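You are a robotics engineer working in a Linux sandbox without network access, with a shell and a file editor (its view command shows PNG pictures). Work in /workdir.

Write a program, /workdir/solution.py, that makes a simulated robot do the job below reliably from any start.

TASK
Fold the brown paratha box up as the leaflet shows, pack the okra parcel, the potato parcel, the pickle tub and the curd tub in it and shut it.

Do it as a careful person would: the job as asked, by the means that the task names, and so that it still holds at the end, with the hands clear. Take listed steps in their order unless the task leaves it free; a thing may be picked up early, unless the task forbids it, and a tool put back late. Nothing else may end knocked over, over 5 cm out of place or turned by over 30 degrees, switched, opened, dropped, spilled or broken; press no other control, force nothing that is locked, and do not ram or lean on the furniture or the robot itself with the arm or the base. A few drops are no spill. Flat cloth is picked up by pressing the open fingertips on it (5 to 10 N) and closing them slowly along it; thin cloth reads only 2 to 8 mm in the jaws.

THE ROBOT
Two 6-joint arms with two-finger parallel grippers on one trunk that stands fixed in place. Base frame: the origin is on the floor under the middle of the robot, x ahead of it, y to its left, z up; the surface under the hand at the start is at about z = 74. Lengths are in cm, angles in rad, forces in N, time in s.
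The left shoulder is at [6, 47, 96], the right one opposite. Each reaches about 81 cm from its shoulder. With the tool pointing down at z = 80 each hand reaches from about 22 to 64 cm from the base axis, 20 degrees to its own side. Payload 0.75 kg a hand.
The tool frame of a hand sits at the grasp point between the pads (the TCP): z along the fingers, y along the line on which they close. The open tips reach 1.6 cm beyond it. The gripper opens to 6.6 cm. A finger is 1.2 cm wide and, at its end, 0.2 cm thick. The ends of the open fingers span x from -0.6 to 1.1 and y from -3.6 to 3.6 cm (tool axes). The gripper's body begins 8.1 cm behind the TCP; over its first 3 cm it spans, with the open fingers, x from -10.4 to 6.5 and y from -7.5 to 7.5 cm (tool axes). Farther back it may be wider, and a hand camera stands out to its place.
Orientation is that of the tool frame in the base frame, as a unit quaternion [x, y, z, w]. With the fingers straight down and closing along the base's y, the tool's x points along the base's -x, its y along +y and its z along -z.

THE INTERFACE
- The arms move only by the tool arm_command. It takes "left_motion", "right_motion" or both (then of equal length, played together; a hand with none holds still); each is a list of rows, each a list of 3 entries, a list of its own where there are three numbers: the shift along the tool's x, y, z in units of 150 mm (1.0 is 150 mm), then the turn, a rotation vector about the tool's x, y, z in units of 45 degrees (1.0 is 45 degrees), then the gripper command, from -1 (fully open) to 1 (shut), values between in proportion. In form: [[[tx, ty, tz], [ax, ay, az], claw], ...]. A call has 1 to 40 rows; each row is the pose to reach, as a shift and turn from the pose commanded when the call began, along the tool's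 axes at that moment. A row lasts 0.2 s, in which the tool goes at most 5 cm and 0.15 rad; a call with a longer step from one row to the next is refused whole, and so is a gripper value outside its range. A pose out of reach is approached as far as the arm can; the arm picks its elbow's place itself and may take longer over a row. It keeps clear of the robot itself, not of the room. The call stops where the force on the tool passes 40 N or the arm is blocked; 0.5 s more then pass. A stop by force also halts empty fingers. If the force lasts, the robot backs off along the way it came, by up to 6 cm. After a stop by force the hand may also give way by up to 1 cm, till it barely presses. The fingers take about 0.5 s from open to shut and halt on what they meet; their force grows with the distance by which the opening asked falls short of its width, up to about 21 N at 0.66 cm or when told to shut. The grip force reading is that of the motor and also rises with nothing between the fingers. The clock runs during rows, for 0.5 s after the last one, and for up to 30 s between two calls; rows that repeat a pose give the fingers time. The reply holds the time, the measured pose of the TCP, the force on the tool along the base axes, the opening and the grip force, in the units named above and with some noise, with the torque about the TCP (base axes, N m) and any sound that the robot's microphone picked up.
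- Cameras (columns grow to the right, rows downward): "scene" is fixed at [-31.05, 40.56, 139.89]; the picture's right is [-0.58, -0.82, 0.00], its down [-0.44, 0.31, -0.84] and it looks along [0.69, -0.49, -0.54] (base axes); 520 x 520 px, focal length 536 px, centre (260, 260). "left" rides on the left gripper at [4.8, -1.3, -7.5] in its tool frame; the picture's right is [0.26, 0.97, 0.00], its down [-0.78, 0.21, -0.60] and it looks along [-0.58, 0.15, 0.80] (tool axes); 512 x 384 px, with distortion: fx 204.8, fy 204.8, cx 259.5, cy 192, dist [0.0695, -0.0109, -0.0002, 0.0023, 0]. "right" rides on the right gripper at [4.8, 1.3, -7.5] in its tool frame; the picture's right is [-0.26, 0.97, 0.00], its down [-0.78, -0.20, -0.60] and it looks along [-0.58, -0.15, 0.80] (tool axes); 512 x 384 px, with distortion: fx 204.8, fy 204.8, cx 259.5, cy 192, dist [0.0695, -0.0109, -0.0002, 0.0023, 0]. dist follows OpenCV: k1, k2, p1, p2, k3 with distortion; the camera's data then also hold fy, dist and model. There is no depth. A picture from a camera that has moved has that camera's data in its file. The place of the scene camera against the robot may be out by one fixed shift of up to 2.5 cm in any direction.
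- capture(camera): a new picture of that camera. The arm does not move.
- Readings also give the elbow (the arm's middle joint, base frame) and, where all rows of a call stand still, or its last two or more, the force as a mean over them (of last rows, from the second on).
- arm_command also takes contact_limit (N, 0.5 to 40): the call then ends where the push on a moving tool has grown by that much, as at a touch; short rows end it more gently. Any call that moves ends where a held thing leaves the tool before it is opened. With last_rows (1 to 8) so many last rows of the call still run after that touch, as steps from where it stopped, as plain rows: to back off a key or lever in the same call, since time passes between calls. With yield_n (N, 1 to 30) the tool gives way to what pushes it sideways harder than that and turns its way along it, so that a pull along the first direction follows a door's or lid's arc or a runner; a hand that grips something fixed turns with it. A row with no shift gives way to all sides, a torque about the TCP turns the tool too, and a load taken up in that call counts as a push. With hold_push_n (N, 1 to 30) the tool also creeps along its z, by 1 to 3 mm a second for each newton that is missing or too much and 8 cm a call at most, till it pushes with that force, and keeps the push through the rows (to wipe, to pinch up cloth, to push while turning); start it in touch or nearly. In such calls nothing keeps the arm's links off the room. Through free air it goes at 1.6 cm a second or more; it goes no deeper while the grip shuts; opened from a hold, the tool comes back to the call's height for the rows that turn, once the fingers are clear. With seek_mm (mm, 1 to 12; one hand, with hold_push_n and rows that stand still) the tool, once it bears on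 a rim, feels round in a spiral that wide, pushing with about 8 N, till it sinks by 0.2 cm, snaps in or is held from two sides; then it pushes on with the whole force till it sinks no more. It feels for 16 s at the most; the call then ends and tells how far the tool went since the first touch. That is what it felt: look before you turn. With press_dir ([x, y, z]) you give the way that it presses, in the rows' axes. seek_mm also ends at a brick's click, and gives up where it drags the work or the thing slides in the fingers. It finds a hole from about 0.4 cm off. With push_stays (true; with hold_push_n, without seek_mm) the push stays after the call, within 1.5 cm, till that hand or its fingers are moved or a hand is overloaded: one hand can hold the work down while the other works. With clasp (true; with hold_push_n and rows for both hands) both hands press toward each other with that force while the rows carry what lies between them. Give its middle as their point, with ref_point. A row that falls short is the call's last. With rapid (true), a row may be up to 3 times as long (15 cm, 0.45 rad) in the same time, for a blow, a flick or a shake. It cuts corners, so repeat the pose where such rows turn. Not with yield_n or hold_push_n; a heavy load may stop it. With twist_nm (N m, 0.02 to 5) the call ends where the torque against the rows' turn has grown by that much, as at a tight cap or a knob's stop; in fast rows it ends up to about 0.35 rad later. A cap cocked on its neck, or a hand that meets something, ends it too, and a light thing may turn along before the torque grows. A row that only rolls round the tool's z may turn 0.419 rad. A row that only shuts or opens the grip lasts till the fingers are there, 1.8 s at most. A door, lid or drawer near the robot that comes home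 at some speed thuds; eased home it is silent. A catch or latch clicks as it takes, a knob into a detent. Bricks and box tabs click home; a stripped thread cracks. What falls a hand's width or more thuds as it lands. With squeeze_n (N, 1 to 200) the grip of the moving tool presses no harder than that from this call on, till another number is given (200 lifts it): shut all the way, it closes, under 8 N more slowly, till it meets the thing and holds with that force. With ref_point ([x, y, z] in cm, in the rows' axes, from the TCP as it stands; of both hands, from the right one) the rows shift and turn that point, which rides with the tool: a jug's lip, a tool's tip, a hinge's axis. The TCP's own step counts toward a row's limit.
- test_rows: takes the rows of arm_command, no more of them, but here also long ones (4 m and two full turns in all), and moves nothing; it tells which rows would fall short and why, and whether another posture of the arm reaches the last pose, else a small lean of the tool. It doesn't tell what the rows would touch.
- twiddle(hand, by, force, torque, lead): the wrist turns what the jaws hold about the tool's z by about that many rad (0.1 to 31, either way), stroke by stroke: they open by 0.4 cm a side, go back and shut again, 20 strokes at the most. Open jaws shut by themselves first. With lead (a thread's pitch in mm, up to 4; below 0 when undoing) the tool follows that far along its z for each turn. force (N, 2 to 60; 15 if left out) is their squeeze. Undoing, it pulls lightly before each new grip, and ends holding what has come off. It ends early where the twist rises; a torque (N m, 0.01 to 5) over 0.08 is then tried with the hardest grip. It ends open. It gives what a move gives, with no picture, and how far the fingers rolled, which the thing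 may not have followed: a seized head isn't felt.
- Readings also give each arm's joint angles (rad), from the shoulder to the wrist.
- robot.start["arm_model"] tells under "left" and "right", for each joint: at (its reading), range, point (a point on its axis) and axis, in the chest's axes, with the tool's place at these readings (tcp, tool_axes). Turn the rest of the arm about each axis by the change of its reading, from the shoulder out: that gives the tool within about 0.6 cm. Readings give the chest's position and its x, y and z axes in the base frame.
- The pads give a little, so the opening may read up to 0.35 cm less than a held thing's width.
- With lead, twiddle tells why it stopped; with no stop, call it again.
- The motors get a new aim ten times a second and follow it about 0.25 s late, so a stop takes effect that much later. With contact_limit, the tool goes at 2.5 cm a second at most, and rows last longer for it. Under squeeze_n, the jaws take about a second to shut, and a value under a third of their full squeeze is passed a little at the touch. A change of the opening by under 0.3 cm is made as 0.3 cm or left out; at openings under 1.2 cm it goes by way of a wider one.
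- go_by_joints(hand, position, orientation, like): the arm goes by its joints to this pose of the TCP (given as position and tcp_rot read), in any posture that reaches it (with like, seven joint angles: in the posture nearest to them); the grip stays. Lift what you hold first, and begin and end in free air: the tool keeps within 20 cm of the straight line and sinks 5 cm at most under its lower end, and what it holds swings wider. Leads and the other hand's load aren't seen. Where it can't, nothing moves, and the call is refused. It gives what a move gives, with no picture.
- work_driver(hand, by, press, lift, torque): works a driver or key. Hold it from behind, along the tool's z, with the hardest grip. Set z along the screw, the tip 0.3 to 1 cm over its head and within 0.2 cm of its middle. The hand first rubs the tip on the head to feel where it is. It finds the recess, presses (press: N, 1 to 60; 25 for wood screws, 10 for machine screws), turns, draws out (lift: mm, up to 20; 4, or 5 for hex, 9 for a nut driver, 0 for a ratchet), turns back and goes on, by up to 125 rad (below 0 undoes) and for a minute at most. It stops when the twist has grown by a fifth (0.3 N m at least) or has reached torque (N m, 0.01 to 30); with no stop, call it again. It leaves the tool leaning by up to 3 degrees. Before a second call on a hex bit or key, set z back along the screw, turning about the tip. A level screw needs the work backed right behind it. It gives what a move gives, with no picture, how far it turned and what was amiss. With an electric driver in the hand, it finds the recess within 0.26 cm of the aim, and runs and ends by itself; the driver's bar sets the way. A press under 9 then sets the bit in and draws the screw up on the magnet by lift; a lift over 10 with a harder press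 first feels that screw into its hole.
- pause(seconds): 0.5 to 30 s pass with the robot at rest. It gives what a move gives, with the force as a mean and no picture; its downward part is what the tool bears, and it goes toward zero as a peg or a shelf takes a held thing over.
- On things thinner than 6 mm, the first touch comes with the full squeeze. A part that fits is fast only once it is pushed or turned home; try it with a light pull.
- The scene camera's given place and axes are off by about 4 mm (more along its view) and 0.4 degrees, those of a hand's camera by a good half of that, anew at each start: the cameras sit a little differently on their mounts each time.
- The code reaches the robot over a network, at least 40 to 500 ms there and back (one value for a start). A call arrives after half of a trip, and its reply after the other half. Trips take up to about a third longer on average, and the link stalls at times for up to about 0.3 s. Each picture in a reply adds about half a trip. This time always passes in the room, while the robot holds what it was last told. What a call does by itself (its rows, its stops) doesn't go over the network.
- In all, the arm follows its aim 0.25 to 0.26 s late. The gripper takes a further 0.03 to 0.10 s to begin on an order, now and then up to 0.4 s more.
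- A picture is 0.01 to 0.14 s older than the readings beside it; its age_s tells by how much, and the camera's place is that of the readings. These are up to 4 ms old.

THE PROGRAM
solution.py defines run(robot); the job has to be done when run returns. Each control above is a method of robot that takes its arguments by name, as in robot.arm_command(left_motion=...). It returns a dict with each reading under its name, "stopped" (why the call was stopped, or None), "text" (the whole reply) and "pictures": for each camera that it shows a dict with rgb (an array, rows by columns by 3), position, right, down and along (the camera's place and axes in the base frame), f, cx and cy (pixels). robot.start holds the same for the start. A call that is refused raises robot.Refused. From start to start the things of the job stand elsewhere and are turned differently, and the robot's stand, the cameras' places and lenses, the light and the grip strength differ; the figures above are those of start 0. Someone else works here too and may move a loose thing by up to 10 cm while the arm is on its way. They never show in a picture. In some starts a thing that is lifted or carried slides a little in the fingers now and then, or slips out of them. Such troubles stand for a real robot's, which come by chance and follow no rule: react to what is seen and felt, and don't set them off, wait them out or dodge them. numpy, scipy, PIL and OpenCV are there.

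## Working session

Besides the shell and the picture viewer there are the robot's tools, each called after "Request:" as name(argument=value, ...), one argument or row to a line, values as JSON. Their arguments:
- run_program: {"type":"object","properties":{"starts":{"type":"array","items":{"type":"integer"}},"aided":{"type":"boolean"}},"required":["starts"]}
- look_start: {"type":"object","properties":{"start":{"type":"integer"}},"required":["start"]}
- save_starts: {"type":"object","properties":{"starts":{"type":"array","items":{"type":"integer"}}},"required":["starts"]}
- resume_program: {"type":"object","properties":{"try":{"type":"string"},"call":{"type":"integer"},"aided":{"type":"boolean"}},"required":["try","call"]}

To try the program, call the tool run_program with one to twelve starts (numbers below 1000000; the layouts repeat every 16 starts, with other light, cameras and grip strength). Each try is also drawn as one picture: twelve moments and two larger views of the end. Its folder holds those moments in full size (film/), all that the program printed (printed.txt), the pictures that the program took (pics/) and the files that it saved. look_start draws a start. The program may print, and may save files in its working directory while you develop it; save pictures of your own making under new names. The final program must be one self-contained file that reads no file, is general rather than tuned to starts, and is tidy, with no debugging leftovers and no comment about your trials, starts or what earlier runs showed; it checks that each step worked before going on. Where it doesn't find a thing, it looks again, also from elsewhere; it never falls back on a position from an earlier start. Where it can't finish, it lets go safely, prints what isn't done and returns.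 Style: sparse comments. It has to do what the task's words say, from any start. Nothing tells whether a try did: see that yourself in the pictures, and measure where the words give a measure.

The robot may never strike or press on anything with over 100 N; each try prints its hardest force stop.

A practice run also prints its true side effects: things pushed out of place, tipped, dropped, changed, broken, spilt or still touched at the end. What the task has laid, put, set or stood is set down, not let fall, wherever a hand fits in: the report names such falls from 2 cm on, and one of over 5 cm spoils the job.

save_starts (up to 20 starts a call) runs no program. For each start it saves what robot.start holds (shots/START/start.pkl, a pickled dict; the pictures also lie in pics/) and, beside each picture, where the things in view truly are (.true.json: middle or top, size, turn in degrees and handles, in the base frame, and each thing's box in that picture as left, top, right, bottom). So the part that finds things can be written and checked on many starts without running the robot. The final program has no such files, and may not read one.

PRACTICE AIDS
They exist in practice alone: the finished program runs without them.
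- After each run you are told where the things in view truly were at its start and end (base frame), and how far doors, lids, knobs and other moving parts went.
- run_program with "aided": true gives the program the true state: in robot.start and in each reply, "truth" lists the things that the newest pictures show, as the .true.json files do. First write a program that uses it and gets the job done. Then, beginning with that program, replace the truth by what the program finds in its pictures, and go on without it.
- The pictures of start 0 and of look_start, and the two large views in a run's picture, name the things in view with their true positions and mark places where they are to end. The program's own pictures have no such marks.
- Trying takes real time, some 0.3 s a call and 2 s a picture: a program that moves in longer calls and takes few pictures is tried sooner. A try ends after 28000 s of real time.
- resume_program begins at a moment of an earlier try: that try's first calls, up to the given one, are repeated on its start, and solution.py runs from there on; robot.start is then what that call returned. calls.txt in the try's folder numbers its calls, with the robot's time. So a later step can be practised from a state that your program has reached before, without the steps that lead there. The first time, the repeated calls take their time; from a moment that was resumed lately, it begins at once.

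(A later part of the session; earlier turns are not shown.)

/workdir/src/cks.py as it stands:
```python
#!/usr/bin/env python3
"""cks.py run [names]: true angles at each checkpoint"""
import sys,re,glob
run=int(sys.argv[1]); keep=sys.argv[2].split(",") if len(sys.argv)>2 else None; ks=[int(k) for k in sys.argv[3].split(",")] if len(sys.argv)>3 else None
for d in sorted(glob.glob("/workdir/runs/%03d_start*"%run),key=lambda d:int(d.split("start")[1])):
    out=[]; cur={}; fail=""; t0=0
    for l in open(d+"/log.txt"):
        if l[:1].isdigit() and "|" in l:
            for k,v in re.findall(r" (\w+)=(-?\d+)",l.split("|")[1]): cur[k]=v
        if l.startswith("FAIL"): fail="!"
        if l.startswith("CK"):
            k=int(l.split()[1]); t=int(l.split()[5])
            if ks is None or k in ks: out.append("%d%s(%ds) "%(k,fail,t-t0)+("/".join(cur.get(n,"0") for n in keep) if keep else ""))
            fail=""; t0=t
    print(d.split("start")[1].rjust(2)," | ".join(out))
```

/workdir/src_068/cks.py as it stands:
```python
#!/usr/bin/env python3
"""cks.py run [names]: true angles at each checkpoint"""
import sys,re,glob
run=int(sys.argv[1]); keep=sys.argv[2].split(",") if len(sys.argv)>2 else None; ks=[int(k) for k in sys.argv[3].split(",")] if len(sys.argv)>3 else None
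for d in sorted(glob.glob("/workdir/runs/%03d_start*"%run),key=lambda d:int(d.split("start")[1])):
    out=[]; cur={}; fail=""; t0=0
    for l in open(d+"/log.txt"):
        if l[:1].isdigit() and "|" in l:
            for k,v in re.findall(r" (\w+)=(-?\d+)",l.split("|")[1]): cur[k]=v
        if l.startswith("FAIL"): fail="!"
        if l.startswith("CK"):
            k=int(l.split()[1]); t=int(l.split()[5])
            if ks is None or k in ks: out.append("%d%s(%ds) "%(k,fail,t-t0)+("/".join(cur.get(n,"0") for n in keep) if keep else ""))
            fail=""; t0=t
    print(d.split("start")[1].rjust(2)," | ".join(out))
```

```bash
cd /workdir/src; cat dbg.py; cat ph.py lg.py folds.py t11.py
```

```text
import sys, types, pickle, os, time as _time, traceback
np.set_printoptions(precision=2, suppress=True, linewidth=250)
_log = open("log.txt", "w", buffering=1)
def log(*a):
    print(*a, file=_log)
_STD = ("stops so far", "time", "left_", "right_", "left j", "right j", "chest")
_short = lambda k: "".join(w[0] for w in k.split())
class Spy:
    def __init__(s, robot):
        s.robot, s.start, s.Refused, s.calls, s.truth, s.rig, s.unsure = robot, robot.start, robot.Refused, 0, {}, None, ()
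        s.take(robot.start); s.shown, s.until = {}, 1e9
    def take(s, r):
        for t in r.get("truth") or []:
            s.truth[t["name"].replace("brown paratha box ", "")] = dict(t, call=s.calls)
    def brief(s):
        b = s.truth.get("brown paratha box")
        if not b: return ""
        return "| %s %.0f %s " % (b["centre"], (b["yaw"] % 360) - 180, b["tilt"] or "") + " ".join("%s=%.0f" % (_short(k), t["now"]) for k, t in sorted(s.truth.items()) if "now" in t and abs(t["now"]) > 0.9 and t["call"] == s.calls)
    def moved(s):
        out = ""
        for k, t in s.truth.items():
            if "now" not in t and "centre" in t and k != "brown paratha box":
                v = np.r_[t["centre"], t.get("yaw", 0) / 15, t.get("tilt", 0) / 15]
                if k in s.shown and np.abs(v - s.shown[k]).max() > 0.15: out += " MOVED %s %s y%.0f t%.0f" % (k, t["centre"], t.get("yaw", 0), t.get("tilt", 0))
                if k not in s.shown or np.abs(v - s.shown[k]).max() > 0.15: s.shown[k] = v
        return out
    def __getattr__(s, name):
        def call(**kw):
            r = getattr(s.robot, name)(**kw)
            s.calls += 1; s.take(r)
            if name == "arm_command" and s.rig:
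                rig = s.rig; rig.reading = r
                h = "left" if "left_motion" in kw else "right"
                extra = [l[:110] for l in r["text"].split("\n") if not l.startswith(_STD)]
                p, R = rig.pose(h); g, G = rig.goal(h)
                log(s.calls, "t%.1f" % r["time"], h[0], len(kw[h + "_motion"]), "at", p, "err", p - g, np.degrees(rotvec(R @ G.T)).round(1), "F", rig.force(h), "gap", rig.gap(h), r[h + "_finger_force"], *extra, s.brief() + s.moved())
            return r
        return call
SPY = None
def after(cls, name):
    def deco(f):
        old = getattr(cls, name)
        def new(self, *a, **k):
            out = old(self, *a, **k); f(self, out, *a, **k); return out
        setattr(cls, name, new)
    return deco
def before(cls, name):
    def deco(f):
        old = getattr(cls, name)
        def new(self, *a, **k):
            f(self, *a, **k); return old(self, *a, **k)
        setattr(cls, name, new)
    return deco
def true_state(card):
    T = SPY.truth; s = card.state.copy()
    if "brown paratha box" not in T: return s
    b = T["brown paratha box"]
    s[:2] = b["centre"][:2]; s[5] = wrap(math.radians(b["yaw"] + 180))
    for n in card.NAMES[1:]:
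        if n in T: s[card.index(n)] = math.radians(T[n].get("now", 0))
    return s
def compare(card, *tag):
    s = true_state(card); e = card.state - s
    log("SEE", SPY.calls, *tag, card.state[:2], "%.0f" % math.degrees(card.heading), "err", e[:2], "%.1f" % math.degrees(wrap(e[5])),
        " ".join("%s=%.0f/%.0f" % (_short(n), card[n], math.degrees(s[card.index(n)])) for n in card.NAMES[1:] if abs(wrap(e[card.index(n)])) > 0.09 or n in getattr(SPY, "unsure", ())))
@after(Rig, "__init__")
def _(rig, out, robot): SPY.rig = rig
@after(Rig, "look")
def _(rig, pic, camera):
    ok, jpg = cv2.imencode(".png", np.asarray(pic["rgb"], np.uint8))
    pickle.dump(dict(pic=dict(pic, rgb=jpg), truth=SPY.truth, error={h: a.error for h, a in rig.arms.items()}, state=SPY.eyes.card.state.copy(), unsure=dict(SPY.job.shop.unsure) if SPY.job.shop else {}, locked=SPY.eyes.card.locked, tints=SPY.eyes.tints[camera].astype(np.float32) if camera in HANDS else None), open("p%04d.pkl" % SPY.calls, "wb"))
@after(Eyes, "__init__")
def _(eyes, out, rig): SPY.eyes = eyes
@after(Eyes, "sighting")
def _(eyes, s, view):
    if not s: log("CAL no sighting", SPY.calls)
@after(Eyes, "adjust")
def _(eyes, ok, S):
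    if not ok or len(S) > 15: log("CAL", SPY.calls, len(S), ok, "worst %.1f prior %.1f" % (max(eyes.misfits[1:]), eyes.misfits[0]))
@after(Eyes, "calibrate")
def _(eyes, out):
    compare(eyes.card, "calibrated")
def name_of(w): return getattr(w, "title", type(w).__name__)
@after(Shop, "track")
def _(shop, share, hand):
    SPY.unsure = tuple(shop.unsure); compare(shop.card, hand[0] + str(len(shop.views)), "share %.2f" % share)
@after(Shop, "plan")
def _(shop, plan, work):
    b, s, m = shop.rate(work, shop.card.place[None])
    log("PLAN", SPY.calls, name_of(work), "here", work.options[b[0]], "slack %.1f room %.1f" % (s[0], shop.room_for(work.shapes, shop.card.place[None])[0]), *(("->", plan[0] * (1, 1, 57.3), plan[1]) if plan else ()))
@before(Shop, "withdraw")
def _(shop, *a): log("BALK", SPY.calls, traceback.format_exc().strip().split("\n")[-6:-2])
import random
@before(Fold, "take")
def _(w, k, rest):
    if not rest: w.FIRST = random.choice((0.14, 0.07)), random.choice((6, 9, 13)), random.choice((0, 0.8))
    else: w.FIRST = Fold.FIRST
@after(Fold, "take")
def _(w, out, k, rest): log("TAKE", SPY.calls, w.name, "rest %.0f inside %.1f depth %.2f" % (rest, *out), "skew", k.skew, *(("first", *w.FIRST) if not rest else ()))
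@after(Pack, "recheck")
def _(w, *a): SPY.unsure = (); compare(w.card, "recheck share 0.00")
@after(Fold, "bend")
def _(w, out, *a): log("BEND", SPY.calls, "to %.0f" % out)
@before(Shop, "hover")
def _(shop, *a):
    if shop.rig.reading["time"] > SPY.until: SPY.until = 1e9; raise Trouble("time is up")
@before(Pack, "fetch")
def _(w, *a):
    if w.rig.reading["time"] > SPY.until: SPY.until = 1e9; raise Trouble("time is up")
@after(Pack, "route")
def _(w, r, item): log("ROUTE", SPY.calls, item.name, r[0], r[1], r[2] * (1, 1, 1, 57.3), r[3] * (1, 1, 1, 57.3))
@after(Pack, "sight")
def _(w, ok, item, view, near, reach):
    t = SPY.truth.get(item.name)
    if t and (ok or reach < 20):
        e = item.place[:3] - vec(*t["centre"][:2], t["foot_top_z"][0]) if ok else ""
        log("ITEM", SPY.calls, item.name, ok, "%.2f" % item.score, t["centre"], "err", e, "%.0f" % math.degrees(wrap(2 * (item.place[3] - math.radians(t["yaw"]))) / 2) if ok and "parcel" in item.name else "")
@after(Pack, "bring")
def _(w, ok, hand, item, *a): log("BRING", SPY.calls, item.name, ok, w.rig.gap(hand))
BUDGET = dict(survey=400, sides=420, ears=280, inner_wall=220, front_wall=170, roll=300, lid_flaps=520, back_ears=130, back_wall=250, pack=520, shut=220)
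def save(job, k):
    robot, job.rig.robot = job.rig.robot, None
    views, job.shop.views = job.shop.views, []
    pickle.dump((dict(job.__dict__, steps=None), SPY.calls, SPY.truth), open("ck%d.pkl" % k, "wb"))
    job.rig.robot, job.shop.views = robot, views
    log("CK", k, "call", SPY.calls, "t %.0f" % job.rig.reading["time"], "real %.0f" % (_time.time() - _T0), "next", job.steps[k].__name__ if k < len(job.steps) else "")
_T0 = _time.time()
_m = sys.modules["sol"] = types.ModuleType("sol")
for _n, _c in list(globals().items()):
    if isinstance(_c, type) and _c.__module__ == Rig.__module__ and _c is not Rig or _c is Rig: setattr(_m, _n, _c)
for _c in vars(_m).values():
    if isinstance(_c, type): _c.__module__ = "sol"
def drive(robot, last=99, resume=None):
    global SPY
    SPY = Spy(robot); job = SPY.job = Job(SPY); first = 0
    if robot.start["time"] > 5:
        import glob
        for f in glob.glob("/workdir/runs/%s/ck*.pkl" % resume):
            d, calls, truth = pickle.load(open(f, "rb"))
            if abs(d["rig"].reading["time"] - robot.start["time"]) < 6 and np.abs(d["rig"].joints("right") - job.rig.joints("right")).max() < 0.01:
                first = int(re.search(r"ck(\d+)", f)[1]); job.__dict__.update(d, steps=job.steps)
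                job.rig.robot, job.rig.reading, SPY.calls, SPY.rig, SPY.eyes = SPY, robot.start, calls, job.rig, job.eyes
                SPY.truth = dict(truth, **SPY.truth); break
        else: log("FAIL no checkpoint"); return
    for k in range(first, min(last, len(job.steps))):
        SPY.until = job.rig.reading["time"] + BUDGET[job.steps[k].__name__]
        try:
            job.steps[k]()
        except Exception as e:
            log("FAIL", SPY.calls, job.steps[k].__name__, repr(e))
            if not isinstance(e, Trouble): log(traceback.format_exc())
            if not job.shop: return
            job.shop.withdraw()
        save(job, k + 1)
        if job.rig.reading["time"] > 1900: break
    log("END")
#!/usr/bin/env python3
"""ph.py run starts step(ck number) [regex]: event lines of one step"""
import sys,re,glob
run=int(sys.argv[1]); k=int(sys.argv[3]); pat=sys.argv[4] if len(sys.argv)>4 else "^[A-Z]"
ds=sorted(glob.glob("/workdir/runs/%03d_start*"%run),key=lambda d:int(d.split("start")[1]))
for d in ds:
    s=d.split("start")[1]
    if sys.argv[2]!="all" and s not in sys.argv[2].split(","): continue
    ck=0; print("==",s)
    for l in open(d+"/log.txt"):
        if l.startswith("CK"): ck=int(l.split()[1]); continue
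        l=re.sub(r"  +"," ",l.strip()).replace("[ ","[").replace(" ]","]")
        if ck==k and re.search(pat,l):
            if l.startswith("BALK"): l="BALK "+l.split()[1]+" "+" ".join(re.findall(r"line (\d+, in \w+)",l))+" "+(re.findall(r"'\s*((?:self|if|shop|rig)[^']{0,50})",l)+[""])[0]
            if l.startswith("SEE"): l=re.sub(r"share (\S+) \[.*?\] \S+ err",r"\1",l)
            print(l[:int(sys.argv[5]) if len(sys.argv)>5 else 170])
#!/usr/bin/env python3
"""lg.py run start from to [angles regex]: compact call log in the box frame"""
import sys,re,glob,math,numpy as np
d=glob.glob("/workdir/runs/%03d_start%s"%(int(sys.argv[1]),sys.argv[2]))[0]
a,b=int(sys.argv[3]),int(sys.argv[4]); keep=sys.argv[5].split(",") if len(sys.argv)>5 else None
num=lambda s:np.array([float(v) for v in re.findall(r"-?\d+\.?\d*(?:e-?\d+)?",s)])
for l in open(d+"/log.txt"):
    l=re.sub(r"  +"," ",l.strip())
    m=re.match(r"(\d+) t([\d.]+) (\w) (\d+) at \[(.*?)\] err \[(.*?)\] \[(.*?)\] F \[(.*?)\] gap (\S+) (\S+) ?(.*?)(?:\| \[(.*?)\] (\S+) (.*))?$",l)
    if m:
        n=int(m[1])
        if not a<=n<=b: continue
        c=num(m[12]) if m[12] else np.array([0,0,74]); h=math.radians(float(m[13] or 0)); B=np.array([[math.cos(h),math.sin(h),0],[-math.sin(h),math.cos(h),0],[0,0,1]])
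        p=B@(num(m[5])-(c[0],c[1],74)); e=B@num(m[6]); F=B@num(m[8])
        ang=" ".join(w for w in (m[14] or "").split() if keep is None or w.split("=")[0] in keep or "=" not in w)
        ex=re.sub(r"stopped in row (\d+) \(.*?\): the (held|force|push|\w+).*",r"STOP\1:\2",m[11])
        f=lambda v,k:",".join("%.*f"%(k,x) for x in v)
        print(n,m[3]+m[4],f(p,1),"e"+f(e,1),"F"+f(F,0),"g%s/%.0f"%(m[9],float(m[10])),ex[:40],"|",f(c[:2],1),m[13],ang)
    else:
        m=re.match(r"[A-Z]+ (\d+)",l)
        if m and a<=int(m[1])<=b: print(l[:150])
#!/usr/bin/env python3
"""folds.py run starts step: one line per fold stroke"""
import sys,re,glob
run=int(sys.argv[1]); ks=[int(k) for k in sys.argv[3].split(",")]
for d in sorted(glob.glob("/workdir/runs/%03d_start*"%run),key=lambda d:int(d.split("start")[1])):
    s=d.split("start")[1]
    if sys.argv[2]!="all" and s not in sys.argv[2].split(","): continue
    ck=0; out=[]; cur=None; L=open(d+"/log.txt").read().split("\n")
    for i,l in enumerate(L):
        if l.startswith("CK"): ck=int(l.split()[1])
        if ck not in ks: continue
        if l.startswith("BALK"): out.append("BALK"+l.split()[1])
        m=re.match(r"TAKE (\d+) (.*) rest (\d+) inside (\S+) depth (\S+) skew (\S+)",l)
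        if m:
            sh="".join(w[0] for w in m[2].split()); 
            ang=lambda l:float((re.findall(r" %s=(-?\d+)(?: |$)"%sh,l)+["0"])[0])
            r0=ang(L[i-1]); peak=0; to="-"
            for j in range(i+1,len(L)):
                if L[j].startswith("BEND"): to=L[j].split()[-1]
                if L[j][:1].isdigit(): peak=max(peak,ang(L[j])); last=ang(L[j])
                if re.match("SEE|BALK|TAKE|CK",L[j]): break
            out.append("%s@%s[k%s i%s d%s] %s/%.0f>%s/%.0f>%.0f"%(sh,m[1],m[6],m[4],m[5],m[3],r0,to,peak,last))
    print("==",s," | ".join(out))
"""smoke test with a robot that follows its commands"""
from lib import *
import traceback
class Refused(Exception): pass
class Bot:
    Refused=Refused
    def __init__(s,i):
        s.start=start(i); s.r={k:v for k,v in s.start.items() if k not in("pictures","arm_model")}
        s.arms={h:Arm(h,s.start) for h in HANDS}
        s.q={h:np.array(s.r[h+"_joint angles"])[Arm.USED] for h in HANDS}
        s.calls=s.rows=s.pics=0; s.width={h:0 for h in HANDS}; s.click=0; s.worst=9; s.where=""
    def arm_command(s,left_motion=None,right_motion=None,**kw):
        h="left" if left_motion else "right"; m=left_motion or right_motion
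        assert 1<=len(m)<=40
        a=s.arms[h]; p0,R0=a.forward(s.q[h]); p,R=p0,R0
        for t,w,c in m:
            p1,R1=p0+R0@np.array(t)*15,R0@rot(np.array(w)*math.pi/4)
            assert np.linalg.norm(p1-p)<=5 and np.linalg.norm(rotvec(R.T@R1))<=0.15 and -1<=c<=1 and np.isfinite(t+w).all()
            p,R=p1,R1; s.q[h],spare=a.inverse(p,R,s.q[h])
            lim=min(14*np.minimum(s.q[h]-a.range[:,0],a.range[:,1]-s.q[h]).min(),spare,a.off_trunk(p,R)+0.8)
            if lim<0: print("      LIMIT",s.calls,h,p,"%.1f"%lim,s.q[h],[f.name for f in traceback.extract_stack()[-7:-2]]) if s.where!=s.calls else 0; s.where=s.calls
        q=np.zeros(7); q[Arm.USED]=s.q[h]; s.calls+=1; s.rows+=len(m)
        s.r=dict(s.r,stopped=None,text="heard: click, click" if s.click else ""); s.r[h+"_joint angles"]=list(q); s.r[h+"_position"]=list(p)
        s.r[h+"_finger_gap"]=max(min(3.3-3.39*c,6.6),s.width[h]); s.r[h+"_finger_force"]=9; s.r[h+"_ft_force"]=[0,0,20]
        return s.r
class V:
    def __init__(s): s.clear=s.bare=np.ones((9,9))
    def project(s,p): return p[...,:2]*0+4
    sample=staticmethod(View.sample)
def view(self,hand): B.pics+=1; return V()
Eyes.view=view
Arm.give=lambda *a:np.zeros(6)
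Arm.droop=lambda *a:(np.zeros(6),np.zeros(6))
Card.track=lambda self,view,unsure:0.9
def spot(self,view,near,reach):
    t=TRUE[self.name]
    if np.linalg.norm(t[:2]-near[:2])>reach+1: return False
    self.place=vec(*t[:2],near[2],t[3]); return True
Item.spot=spot
Pack.recheck=lambda *a:None
_b=Pack.bring
def bring(self,hand,item,p,R):
    B.width[hand]=B.r[hand+"_finger_gap"]=item.WIDTH; ok=_b(self,hand,item,p,R); B.width[hand]=0
    if ok: TRUE[item.name]=self.last[3].copy()
    return ok
Pack.bring=bring
_r=Pack.route
def route(self,item):
    t=time.time(); w=self.last=_r(self,item); print("      route",item.name,w[0],w[1],w[2]*(1,1,1,57.3),w[3]*(1,1,1,57.3),"%.1fs"%(time.time()-t)); return w
Pack.route=route
_l=Roll.latch
def latch(self,*a):
    B.click=1; r=_l(self,*a); B.click=0; return r
Roll.latch=latch
_h=Held.do
def hdo(self,*o): _h(self,*o)
Held.do=hdo
_p=Shop.plan
def plan(self,work):
    t=time.time(); pl=_p(self,work); b,s,m=self.rate(work,self.card.place[None]); room=self.room_for(work.shapes,self.card.place[None])[0]
    if pl or s[0]<0.3 or room<0: print("   ",work.title[-22:],work.options[b[0]],"slack %.1f room %.1f"%(s[0],room),*(("->",np.round(pl[0]*(1,1,57.3)),pl[1]) if pl else ()),"%.1fs"%(time.time()-t))
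    return pl
Shop.plan=plan
for i in map(int,sys.argv[1].split(',')):
    B=Bot(i); J=Job(B); room=Room.__new__(Room); room.edge,room.distance,J.eyes.card.state,err=pickle.load(open(f'/tmp/room{i}.pkl','rb'))
    T=load(sorted(glob.glob(f"/workdir/runs/063_start{i}/p*.pkl"))[19])["truth"]
    TRUE={n:vec(*T[n]["centre"][:2],74,math.radians(T[n].get("yaw",0))) for n in [o.name for o in order()]}
    for h in HANDS: J.rig.arms[h].error=err[h]; J.rig.give_up(h)
    J.shop=Shop(J.rig,J.eyes,room); print(i,J.eyes.card.place*(1,1,57.3))
    out=[]
    for s in J.steps[1:]:
        c=B.calls,B.rows,B.pics
        try: s()
        except Exception: traceback.print_exc(limit=-3); break
        out.append("%s %d/%d/%d"%(s.__name__,B.calls-c[0],B.rows-c[1],B.pics-c[2]))
    print("  ",*out)
```

```bash
cd /workdir/src; ./cks.py 68 2>/dev/null | head -40; ./folds.py 68 all 1; ./ph.py 68 12 1 '^(PLAN|BALK|FAIL|SEE)' 200
```

```text
 1 1(73s)  | 2(222s)  | 3(117s)  | 4(99s)  | 5(61s)  | 6(89s)  | 7!(267s)  | 8(44s)  | 9!(232s)  | 10(194s)  | 11!(192s) 
 9 1(80s)  | 2(349s)  | 3(121s)  | 4(124s)  | 5(42s)  | 6(92s)  | 7(323s)  | 8(60s)  | 9(39s)  | 10(186s)  | 11(52s) 
12 1(79s)  | 2!(109s)  | 3!(123s)  | 4!(94s)  | 5!(88s)  | 6!(35s)  | 7!(0s)  | 8!(0s)  | 9!(0s)  | 10!(0s)  | 11!(0s) 
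14 1(82s)  | 2(284s)  | 3(130s)  | 4(133s)  | 5(93s)  | 6(98s)  | 7(508s)  | 8(50s)  | 9(44s)  | 10(246s)  | 11!(120s) 
15 1(64s)  | 2(257s)  | 3(111s)  | 4(99s)  | 5(44s)  | 6(90s)  | 7!(209s)  | 8!(17s)  | 9!(102s)  | 10!(68s)  | 11!(45s) 
16 1(77s)  | 2!(800s)  | 3(155s)  | 4(109s)  | 5(109s)  | 6(91s)  | 7(414s)  | 8(45s)  | 9(66s)  | 10(259s) 
18 1(80s)  | 2(287s)  | 3(134s)  | 4(153s)  | 5(47s)  | 6(96s)  | 7!(313s)  | 8(69s)  | 9!(219s)  | 10(254s)  | 11!(73s) 
19 1(67s)  | 2(255s)  | 3(117s)  | 4(100s)  | 5(66s)  | 6(87s)  | 7!(265s)  | 8(59s)  | 9!(280s)  | 10(242s)  | 11!(68s) 
20 1(92s)  | 2(386s)  | 3(140s)  | 4(158s)  | 5(78s)  | 6(120s)  | 7!(524s)  | 8(75s)  | 9(77s)  | 10!(275s) 
21 1(77s)  | 2(283s)  | 3(122s)  | 4(102s)  | 5(44s)  | 6(92s)  | 7!(522s)  | 8(62s)  | 9(59s)  | 10!(106s)  | 11!(68s) 
22 1(78s)  | 2(260s)  | 3(142s)  | 4(135s)  | 5(50s)  | 6(90s)  | 7(369s)  | 8(40s)  | 9(62s)  | 10(255s)  | 11!(111s) 
23 1(70s)  | 2(268s)  | 3(122s)  | 4(105s)  | 5(49s)  | 6(92s)  | 7!(295s)  | 8(53s)  | 9!(254s)  | 10(242s)  | 11!(53s) 
== 1 ls@54[k20 i0.7 d0.22] 0/0>20/13>13 | ls@65[k20 i1.2 d1.11] 12/13>69/64>29 | ls@78[k20 i2.1 d2.60] 30/28>90/92>48 | ls@91[k20 i2.8 d3.68] 44/48>170/164>95 | rs@131[k10 i0.9 d0.06] 0/0>51/50>21 | rs@140[k10 i1.5 d1.78] 21/20>75/72>34 | rs@153[k0 i2.1 d2.88] 34/34>91/98>37 | rs@165[k10 i2.3 d3.13] 38/38>170/155>87
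== 9 ls@50[k0 i1.4 d0.30] 0/0>20/6>6 | ls@65[k0 i0.7 d0.35] 0/6>-/6>6 | ls@80[k20 i0.5 d0.25] 0/6>-/6>6 | ls@94[k20 i0.7 d0.25] 0/6>51/49>21 | ls@105[k20 i1.7 d2.07] 23/21>71/70>34 | ls@120[k20 i2.5 d3.18] 37/31>124/130>70 | ls@152[k0 i4.7 d5.10] 70/70>172/167>92 | rs@190[k0 i0.7 d0.25] 0/0>20/0>0 | rs@208[k0 i0.5 d0.10] 0/0>-/0>0 | rs@234[k10 i0.8 d0.29] 0/0>51/48>20 | rs@243[k10 i1.6 d1.76] 19/19>76/72>34 | rs@255[k10 i1.9 d2.94] 33/34>84/92>45 | rs@267[k10 i2.5 d3.64] 44/45>170/158>90
== 12 ls@54[k0 i0.4 d0.21] 0/0>-/0>0 | ls@68[k0 i1.2 d0.15] 0/0>20/4>4 | ls@82[k10 i0.9 d0.20] 0/4>51/54>24 | ls@93[k20 i1.9 d2.15] 24/22>84/79>38 | ls@109[k20 i2.6 d3.54] 41/37>122/141>36 | BALK118
== 14 ls@53[k10 i0.8 d0.22] 0/0>-/0>0 | ls@69[k10 i1.0 d0.13] 0/0>20/8>8 | ls@84[k10 i1.0 d0.88] 8/9>65/56>26 | ls@100[k10 i2.1 d2.49] 28/24>79/73>35 | ls@115[k10 i2.4 d3.15] 37/34>172/156>90 | rs@156[k0 i0.4 d0.15] 0/0>-/0>0 | rs@171[k0 i0.6 d0.14] 0/0>20/17>17 | rs@184[k0 i0.9 d1.39] 16/17>46/58>27 | rs@196[k0 i1.9 d2.33] 27/25>84/93>46 | rs@209[k0 i2.5 d3.61] 44/46>170/160>93
== 15 ls@54[k0 i0.6 d0.28] 0/0>-/0>0 | ls@66[k10 i0.6 d0.23] 0/0>-/0>0 | ls@80[k0 i0.6 d0.28] 0/0>-/0>0 | ls@99[k10 i1.2 d0.24] 0/0>51/48>19 | ls@110[k0 i1.5 d1.74] 19/18>76/72>35 | ls@127[k10 i2.1 d3.05] 35/35>89/96>48 | ls@142[k10 i2.7 d3.74] 45/48>171/162>94 | rs@176[k0 i0.5 d0.22] 0/0>-/0>0 | rs@191[k0 i0.9 d0.20] 0/0>51/49>20 | rs@204[k0 i1.6 d1.72] 19/20>79/78>37 | rs@220[k0 i2.2 d3.08] 36/37>171/157>89
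== 16 ls@55[k0 i0.6 d0.18] 0/0>-/0>0 | ls@71[k0 i0.4 d0.16] 0/0>-/0>0 | ls@87[k0 i0.5 d0.20] 0/0>-/0>0 | ls@105[k10 i0.7 d0.16] 0/0>51/48>20 | ls@118[k10 i1.8 d1.78] 20/18>83/76>37 | ls@132[k10 i2.6 d3.33] 39/35>171/158>90 | rs@170[k0 i1.1 d0.26] 0/0>20/18>18 | rs@182[k0 i1.0 d1.54] 16/18>64/65>30 | rs@199[k0 i1.8 d2.52] 29/29>83/95>46 | rs@215[k0 i2.6 d3.71] 44/46>170/158>91 | BALK559
== 18 ls@50[k20 i0.5 d0.15] 0/0>-/0>0 | ls@62[k20 i0.6 d0.15] 0/0>-/0>0 | ls@79[k20 i1.2 d0.08] 0/0>20/3>3 | ls@96[k20 i1.1 d0.13] 0/3>51/54>23 | ls@105[k20 i1.7 d1.93] 22/23>67/75>35 | ls@117[k20 i2.2 d2.93] 34/34>169/158>89 | rs@154[k0 i0.6 d0.13] 0/0>-/0>0 | rs@167[k0 i0.6 d0.12] 0/0>-/0>0 | rs@184[k0 i0.8 d0.14] 0/0>51/50>21 | rs@193[k0 i1.6 d1.91] 22/21>67/72>35 | rs@205[k0 i2.1 d2.80] 33/35>90/100>50 | rs@217[k0 i2.9 d3.89] 48/50>171/164>95
== 19 ls@56[k20 i0.9 d0.18] 0/0>20/16>16 | ls@68[k20 i1.3 d1.45] 15/17>69/63>29 | ls@82[k20 i2.3 d2.72] 31/28>97/100>52 | ls@98[k20 i3.8 d4.24] 54/52>171/165>95 | rs@134[k0 i0.8 d0.17] 0/0>20/0>0 | rs@152[k0 i0.9 d0.20] 0/0>20/14>14 | rs@164[k0 i0.8 d1.22] 14/15>56/51>22 | rs@177[k0 i1.6 d1.88] 22/21>67/72>34 | rs@190[k10 i2.1 d2.85] 33/33>90/96>47 | rs@203[k0 i2.8 d3.82] 47/47>170/160>91
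== 20 ls@49[k10 i1.0 d0.33] 0/0>51/48>20 | ls@61[k10 i1.8 d1.84] 19/20>70/71>34 | ls@77[k10 i2.4 d3.13] 34/32>169/155>90 | rs@116[k0 i0.4 d0.19] 0/0>-/0>0 | rs@129[k0 i1.0 d0.16] 0/0>20/0>0 | rs@143[k0 i0.5 d0.20] 0/0>-/0>0 | rs@160[k-10 i0.5 d0.21] 0/0>-/0>0 | rs@174[k0 i0.5 d0.22] 0/0>-/0>0 | rs@190[k10 i1.0 d0.13] 0/0>20/5>5 | rs@205[k0 i0.4 d0.20] 0/5>-/5>5 | rs@223[k0 i1.0 d0.14] 0/5>51/54>24 | rs@235[k0 i1.8 d2.14] 24/23>81/92>46 | rs@247[k0 i2.6 d3.72] 45/46>171/159>92
== 21 rs@51[k0 i1.0 d0.16] 0/0>51/49>20 | rs@63[k0 i1.4 d1.72] 20/20>62/66>32 | rs@75[k-20 i1.8 d2.57] 30/32>84/96>47 | rs@87[k-20 i2.7 d3.69] 45/47>171/162>95 | ls@126[k0 i0.6 d0.19] 0/0>-/0>0 | ls@139[k0 i0.5 d0.21] 0/0>-/0>0 | ls@156[k10 i1.2 d0.13] 0/0>20/6>6 | ls@171[k0 i0.4 d0.22] 0/6>-/6>6 | ls@189[k0 i0.5 d0.19] 0/6>-/6>6 | ls@202[k10 i0.9 d0.14] 0/6>51/50>23 | ls@214[k10 i1.8 d1.95] 22/22>70/71>34 | ls@230[k10 i2.3 d2.92] 34/31>172/156>88
== 22 rs@55[k0 i1.0 d0.30] 0/0>20/4>4 | rs@70[k0 i0.7 d0.31] 0/4>51/48>20 | rs@80[k0 i1.7 d1.90] 20/19>68/67>32 | rs@95[k0 i2.0 d2.81] 31/32>88/98>48 | rs@108[k0 i2.8 d3.93] 46/48>169/163>92 | ls@141[k0 i0.5 d0.37] 0/0>-/0>0 | ls@158[k0 i0.9 d0.33] 0/0>20/16>16 | ls@168[k0 i1.3 d1.51] 14/16>71/64>30 | ls@182[k0 i2.1 d2.76] 30/28>90/99>48 | ls@199[k0 i3.1 d3.99] 47/48>170/164>94
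== 23 ls@54[k0 i0.6 d0.28] 0/0>-/0>0 | ls@66[k0 i0.8 d0.21] 0/0>20/15>15 | ls@79[k0 i1.3 d1.31] 14/15>71/60>27 | ls@93[k0 i2.1 d2.40] 27/24>90/90>45 | ls@108[k0 i3.1 d3.84] 46/44>169/162>91 | rs@147[k0 i1.0 d0.14] 0/0>20/6>6 | rs@163[k0 i0.7 d0.13] 0/6>51/51>22 | rs@173[k0 i1.4 d1.99] 23/22>62/67>32 | rs@186[k0 i1.8 d2.76] 32/32>83/94>47 | rs@198[k0 i2.8 d3.77] 46/47>169/160>93
== 12
PLAN 40 fold the left side here (0, 2) slack 1.0 room 5.1
SEE 43 r1 1.00 [0.1 -0.17] 0.0
SEE 56 r1 1.00 [0.1 -0.11] 0.1 ls=-1/-0
SEE 58 r2 1.00 [0.07 -0.09] -0.0 ls=-1/-0
PLAN 58 fold the left side here (0, 5) slack 1.8 room 5.3
SEE 71 r1 1.00 [0.16 -0.13] 0.5 ls=3/4
SEE 73 r2 1.00 [0.06 -0.1] 0.2 ls=3/4
PLAN 73 fold the left side here (10, 2) slack 1.0 room 5.4
SEE 85 r1 1.00 [0.11 -0.16] -0.5 ls=22/24
SEE 87 r2 1.00 [0.04 -0.13] -0.8 ls=24/24
PLAN 87 fold the left side here (20, 2) slack 1.3 room 5.0
SEE 100 r1 0.90 [0.06 -0.16] -0.2 ls=44/38
SEE 102 r2 0.95 [0.14 -0.12] -0.4 ls=41/38
PLAN 102 fold the left side here (20, 5) slack -0.1 room 3.4
SEE 118 r1 0.90 [0.21 -0.23] 0.4 ls=48/36
PLAN 118 fold the left side here (-10, 2) slack -2.0 room 1.1
PLAN 118 fold the left side here (-10, 2) slack -2.0 room 1.1
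PLAN 118 fold the left side here (-10, 2) slack -2.0 room 1.1
FAIL 118 sides Trouble('there is no place for the box at which the hands reach to fold the left side')
BALK 118 1059, in carry_out 1043, in approach 
```

```bash
cd /workdir/src; ./lg.py 68 12 40 120 ls | cut -c1-150
```

```text
CAL 40 18 True worst 5.8 prior 2.1
SEE 40 calibrated [28.03 -9.95] -16 err [ 0.13 -0.05] -0.2
PLAN 40 fold the left side here (0, 2) slack 1.0 room 5.1
41 l16 30.2,37.9,28.0 e0.2,-0.1,0.0 F4,-1,1 g6.6/0 | [27.9, -9.9, 74.1] -16 | 0.0,0.0 None 
42 r15 38.5,-10.3,15.7 e-0.4,0.2,0.2 F-4,-4,0 g6.6/0 | [27.9, -9.9, 74.1] -16 | 0.0,0.0 None 
SEE 43 r1 share 1.00 [ 28. -10.07] -16 err [ 0.1 -0.17] 0.0
44 r5 40.3,-10.9,2.5 e0.2,0.1,0.4 F0,1,2 g6.6/0 | [27.9, -9.9, 74.1] -16 | 0.0,0.0 None 
45 r1 40.0,-11.0,2.0 e-0.1,0.0,-0.1 F1,1,2 g6.6/0 | [27.9, -9.9, 74.1] -16 | 0.0,0.0 None 
46 r1 40.0,-11.0,2.0 e-0.1,-0.0,-0.2 F0,0,1 g6.6/0 | [27.9, -9.9, 74.1] -16 | 0.0,0.0 None 
47 r1 39.9,-11.1,2.0 e-0.1,-0.1,-0.1 F-4,-5,-0 g6.6/0 | [27.9, -9.9, 74.1] -16 | 0.0,0.0 None 
48 r1 40.0,-11.1,2.0 e-0.1,-0.1,-0.1 F1,-0,-1 g6.6/0 | [27.9, -9.9, 74.1] -16 | 0.0,0.0 None 
49 r2 40.0,-11.1,1.5 e-0.1,-0.1,-0.1 F-1,-1,6 g6.6/0 | [27.9, -9.9, 74.1] -16 | 0.0,0.0 None 
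50 r2 40.0,-11.1,1.5 e-0.1,-0.1,-0.1 F-0,0,17 g6.55/0 | [27.9, -9.9, 74.1] -16 | 0.0,0.0 None 
51 r1 40.0,-11.1,1.4 e-0.1,-0.1,-0.2 F4,4,16 g6.6/0 | [27.9, -9.9, 74.1] -16 | 0.0,0.0 None 
52 r1 39.9,-11.1,1.4 e-0.1,-0.1,-0.2 F4,4,12 g6.6/0 | [27.9, -9.9, 74.1] -16 | 0.0,0.0 None 
53 r3 40.0,-11.1,1.4 e0.1,-0.2,-0.2 F6,6,12 g6.28/6 | [28.0, -10.0, 74.1] -16 | 0.0,0.0 None 
54 r2 40.4,-11.2,1.5 e0.3,-0.2,-0.1 F-0,-2,19 g5.59/0 | [28.0, -10.0, 74.1] -16 | 0.0,0.0 None 
TAKE 54 left side rest 0 inside 0.4 depth 0.21 skew 0 first 0.14 6 0.8
55 r13 31.3,-8.4,15.5 e-0.3,0.2,-0.1 F3,6,-2 g6.49/0 | [27.9, -10.0, 74.1] -16 | 0.0,0.0 None 
SEE 56 r1 share 1.00 [ 28. -10.11] -16 err [ 0.1 -0.11] 0.1 ls=-1/-0
57 r5 38.8,-10.9,15.7 e-0.0,-0.2,0.2 F-4,-5,0 g6.49/0 | [27.9, -10.0, 74.1] -16 | 0.0,0.0 None 
SEE 58 r2 share 1.00 [ 27.97 -10.09] -16 err [ 0.07 -0.09] -0.0 ls=-1/-0
PLAN 58 fold the left side here (0, 5) slack 1.8 room 5.3
59 r5 40.6,-8.4,1.9 e-0.2,-0.2,-0.2 F-3,-3,2 g6.49/0 | [27.9, -10.0, 74.1] -16 | 0.0,0.0 None 
60 r1 40.9,-8.1,2.0 e0.0,0.1,-0.1 F-1,-1,2 g6.49/0 | [27.9, -10.0, 74.1] -16 | 0.0,0.0 None 
61 r2 40.8,-8.2,1.5 e-0.0,-0.0,-0.1 F1,1,10 g6.44/0 | [27.9, -10.0, 74.1] -16 | 0.0,0.0 None 
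62 r2 40.8,-8.2,1.4 e-0.0,-0.0,-0.2 F0,-1,17 g6.46/0 | [27.9, -10.0, 74.1] -16 | 0.0,0.0 None 
63 r1 40.8,-8.2,1.4 e-0.0,-0.0,-0.2 F3,4,15 g6.46/0 | [27.9, -10.0, 74.1] -16 | 0.0,0.0 None 
64 r1 40.7,-8.2,1.4 e-0.0,-0.0,-0.2 F6,6,11 g6.46/0 | [27.9, -10.0, 74.1] -16 | 0.0,0.0 None 
65 r1 40.7,-8.2,1.4 e-0.0,-0.0,-0.2 F6,7,10 g6.44/0 | [27.9, -10.0, 74.1] -16 | 0.0,0.0 None 
66 r1 40.7,-8.2,1.4 e-0.0,-0.0,-0.2 F7,7,10 g6.44/0 | [27.9, -10.0, 74.1] -16 | 0.0,0.0 None 
67 r1 40.7,-8.2,1.4 e-0.0,-0.0,-0.2 F6,5,12 g6.46/0 | [27.9, -10.0, 74.1] -16 | 0.0,0.0 None 
68 r3 40.7,-8.2,1.5 e0.0,-0.1,-0.2 F6,8,12 g6.37/7 | [27.9, -10.0, 74.1] -16 | 0.0,0.0 None 
TAKE 68 left side rest 0 inside 1.2 depth 0.15 skew 0 first 0.07 6 0
69 r13 9.4,5.3,2.8 e-0.5,-0.1,-0.4 F4,5,24 g5.22/0  | 27.9,-10.0 -16 ls=4
BEND 69 to 20
70 r21 3.0,5.6,15.4 e-0.3,0.1,-0.1 F1,6,-1 g6.51/0  | 27.6,-10.1 -16 ls=4
SEE 71 r1 share 1.00 [ 27.76 -10.23] -15 err [ 0.16 -0.13] 0.5 ls=3/4
72 r5 11.0,5.2,15.7 e0.3,-0.2,0.1 F-3,-6,0 g6.51/0  | 27.6,-10.1 -16 ls=4
SEE 73 r2 share 1.00 [ 27.66 -10.2 ] -16 err [ 0.06 -0.1 ] 0.2 ls=3/4
PLAN 73 fold the left side here (10, 2) slack 1.0 room 5.4
74 r5 12.1,2.1,2.3 e0.2,-0.1,0.2 F0,1,1 g6.51/0  | 27.6,-10.1 -16 ls=4
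75 r1 11.9,2.0,2.0 e-0.0,-0.1,-0.1 F-3,-4,1 g6.51/0  | 27.6,-10.1 -16 ls=4
76 r1 11.8,2.1,2.1 e-0.1,0.0,0.0 F-1,-2,-2 g6.51/0  | 27.6,-10.1 -16 ls=4
77 r1 11.8,2.2,2.1 e-0.1,0.1,-0.0 F3,7,-2 g6.51/0  | 27.6,-10.1 -16 ls=4
78 r1 11.9,2.1,2.1 e0.0,-0.0,0.0 F2,5,-2 g6.51/0  | 27.6,-10.1 -16 ls=4
79 r2 11.8,2.0,1.5 e-0.1,-0.1,-0.1 F-0,1,8 g6.49/0  | 27.6,-10.1 -16 ls=4
80 r2 11.8,2.0,1.5 e-0.1,-0.1,-0.1 F-0,-2,17 g6.49/0  | 27.6,-10.1 -16 ls=4
81 r1 11.8,2.0,1.5 e-0.1,-0.1,-0.1 F2,4,16 g6.49/0  | 27.6,-10.1 -16 ls=4
82 r3 11.8,2.0,1.4 e0.2,-0.1,-0.2 F5,6,14 g6.03/5  | 27.7,-10.1 -16 ls=4
TAKE 82 left side rest 0 inside 0.9 depth 0.20 skew 10 first 0.14 6 0
83 r7 9.9,2.0,3.0 e-0.1,-0.1,-0.2 F5,6,25 g5.52/7  | 27.6,-10.1 -16 ls=54
BEND 83 to 51
84 r21 3.3,1.9,15.5 e-0.4,0.1,-0.1 F0,7,-1 g6.55/0  | 27.2,-10.0 -15 ls=24
SEE 85 r1 share 1.00 [ 27.31 -10.16] -15 err [ 0.11 -0.16] -0.5 ls=22/24
86 r4 10.9,1.8,15.6 e0.1,-0.1,0.1 F-3,-5,-1 g6.55/0  | 27.2,-10.0 -15 ls=24
SEE 87 r2 share 1.00 [ 27.24 -10.13] -16 err [ 0.04 -0.13] -0.8 ls=24/24
PLAN 87 fold the left side here (20, 2) slack 1.3 room 5.0
88 r5 11.8,2.0,2.3 e-0.3,-0.2,0.0 F-4,-5,2 g6.55/0  | 27.2,-10.0 -15 ls=24
89 r1 12.0,2.3,2.1 e-0.1,0.1,-0.2 F-3,-7,1 g6.55/0  | 27.2,-10.0 -15 ls=24
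90 r3 11.2,2.2,1.6 e-0.0,-0.1,-0.5 F4,8,-2 g6.55/0  | 27.0,-10.0 -15 ls=24
91 r1 11.2,2.2,2.1 e-0.1,-0.1,0.0 F4,9,-4 g6.55/0  | 26.9,-10.0 -15 ls=24
92 r2 11.1,2.1,1.7 e-0.1,-0.2,-0.0 F-0,0,2 g6.55/0  | 26.8,-10.0 -15 ls=22
93 r2 11.2,2.0,1.4 e-0.1,-0.3,-0.2 F1,1,11 g6.53/0  | 26.7,-10.0 -15 ls=22
TAKE 93 left side rest 24 inside 1.9 depth 2.15 skew 20
94 r4 10.9,2.0,1.8 e-0.0,-0.3,-0.2 F6,3,19 g6.35/9  | 26.7,-10.0 -15 ls=32
95 r4 10.5,2.0,2.2 e-0.0,-0.3,-0.2 F5,5,22 g6.12/10  | 26.7,-10.0 -15 ls=44
96 r4 10.0,2.0,2.6 e-0.0,-0.3,-0.2 F5,0,22 g5.75/9  | 26.7,-10.0 -15 ls=56
97 r4 9.5,2.0,2.7 e0.0,-0.3,-0.2 F3,-3,34 g5.36/9  | 26.7,-10.0 -15 ls=68
98 r4 9.0,2.0,2.8 e0.0,-0.4,-0.2 F3,0,27 g4.97/8  | 26.7,-10.0 -15 ls=79
BEND 98 to 84
99 r22 5.4,2.1,15.6 e-0.3,0.0,0.1 F1,7,-2 g6.55/0  | 25.2,-10.0 -13 ls=38
SEE 100 r1 share 0.90 [ 25.26 -10.16] -13 err [ 0.06 -0.16] -0.2 ls=44/38
101 r4 10.6,2.2,15.8 e-0.1,-0.1,0.3 F-4,-8,-0 g6.55/0  | 25.2,-10.0 -13 ls=38
SEE 102 r2 share 0.95 [ 25.34 -10.12] -13 err [ 0.14 -0.12] -0.4 ls=41/38
PLAN 102 fold the left side here (20, 5) slack -0.1 room 3.4
103 r5 11.3,5.3,2.7 e-0.1,-0.0,0.4 F0,0,2 g6.55/0  | 25.2,-10.0 -13 ls=38
104 r1 11.3,5.2,2.0 e-0.1,-0.1,-0.2 F-3,-8,1 g6.55/0  | 25.2,-10.0 -13 ls=38
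105 r1 11.3,5.3,2.1 e-0.1,-0.0,-0.2 F0,-0,-2 g6.55/0  | 25.2,-10.0 -13 ls=38
106 r1 11.3,5.2,2.2 e-0.1,-0.0,-0.1 F-1,-1,-2 g6.55/0  | 25.2,-10.0 -13 ls=38
107 r3 10.4,5.2,1.9 e-0.1,-0.1,-0.2 F4,9,-4 g6.55/0  | 25.0,-10.0 -13 ls=37
108 r2 10.4,5.1,1.4 e-0.1,-0.3,-0.2 F-2,-3,6 g6.55/0  | 24.9,-10.0 -13 ls=37
109 r2 10.4,5.1,1.4 e-0.0,-0.2,-0.3 F2,2,16 g6.55/0  | 24.9,-10.0 -13 ls=37
TAKE 109 left side rest 41 inside 2.6 depth 3.54 skew 20
110 r5 9.9,5.1,1.7 e-0.1,-0.2,-0.3 F6,8,20 g5.75/0  | 24.9,-10.0 -13 ls=54
111 r5 9.2,5.1,2.0 e-0.2,-0.2,-0.3 F5,4,23 g4.99/0  | 24.9,-10.0 -13 ls=72
112 r5 8.7,5.2,2.2 e-0.1,-0.2,-0.2 F4,-1,22 g4.58/0  | 24.9,-10.0 -13 ls=83
113 r4 8.0,5.2,2.2 e-0.3,-0.2,-0.3 F4,0,29 g3.66/0  | 24.9,-10.0 -13 ls=99
114 r4 7.6,5.2,2.1 e-0.2,-0.2,-0.3 F4,-1,31 g3.13/0  | 24.9,-10.0 -13 ls=109
115 r4 7.0,5.2,1.9 e-0.2,-0.2,-0.3 F2,-3,28 g2.46/0  | 24.9,-10.0 -13 ls=122
116 r4 6.5,5.1,1.5 e-0.2,-0.3,-0.4 F3,-2,25 g1.63/0 right hand out of reach, approached as f | 24.9,-10.0 -13 ls=141
BEND 116 to 122
117 r24 7.8,5.3,13.3 e-1.4,-0.2,-2.2 F1,8,-1 g6.51/0  | 22.7,-10.0 -12 ls=36
SEE 118 r1 share 0.90 [ 22.91 -10.23] -12 err [ 0.21 -0.23] 0.4 ls=48/36
PLAN 118 fold the left side here (-10, 2) slack -2.0 room 1.1
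PLAN 118 fold the left side here (-10, 2) slack -2.0 room 1.1
PLAN 118 fold the left side here (-10, 2) slack -2.0 room 1.1
FAIL 118 sides Trouble('there is no place for the box at which the hands reach to fold the left side')
BALK 118 [' ~~~~~~~~~~~~~~^^^^^^', ' File "solution.py", line 1059, in carry_out', ' option = self.approach(work)', ' File "solution.py", line 1043, i
PLAN 118 turn in the left front ear here (0, 1) slack 2.0 room 1.2
119 r24 9.4,7.7,13.5 e-1.1,-0.2,-2.3 F3,8,-0 g6.51/0  | 22.7,-10.0 -12 ls=36
SEE 120 r1 share 0.96 [ 22.93 -10.01] -12 err [ 0.23 -0.01] -0.2 ls=42/36
```

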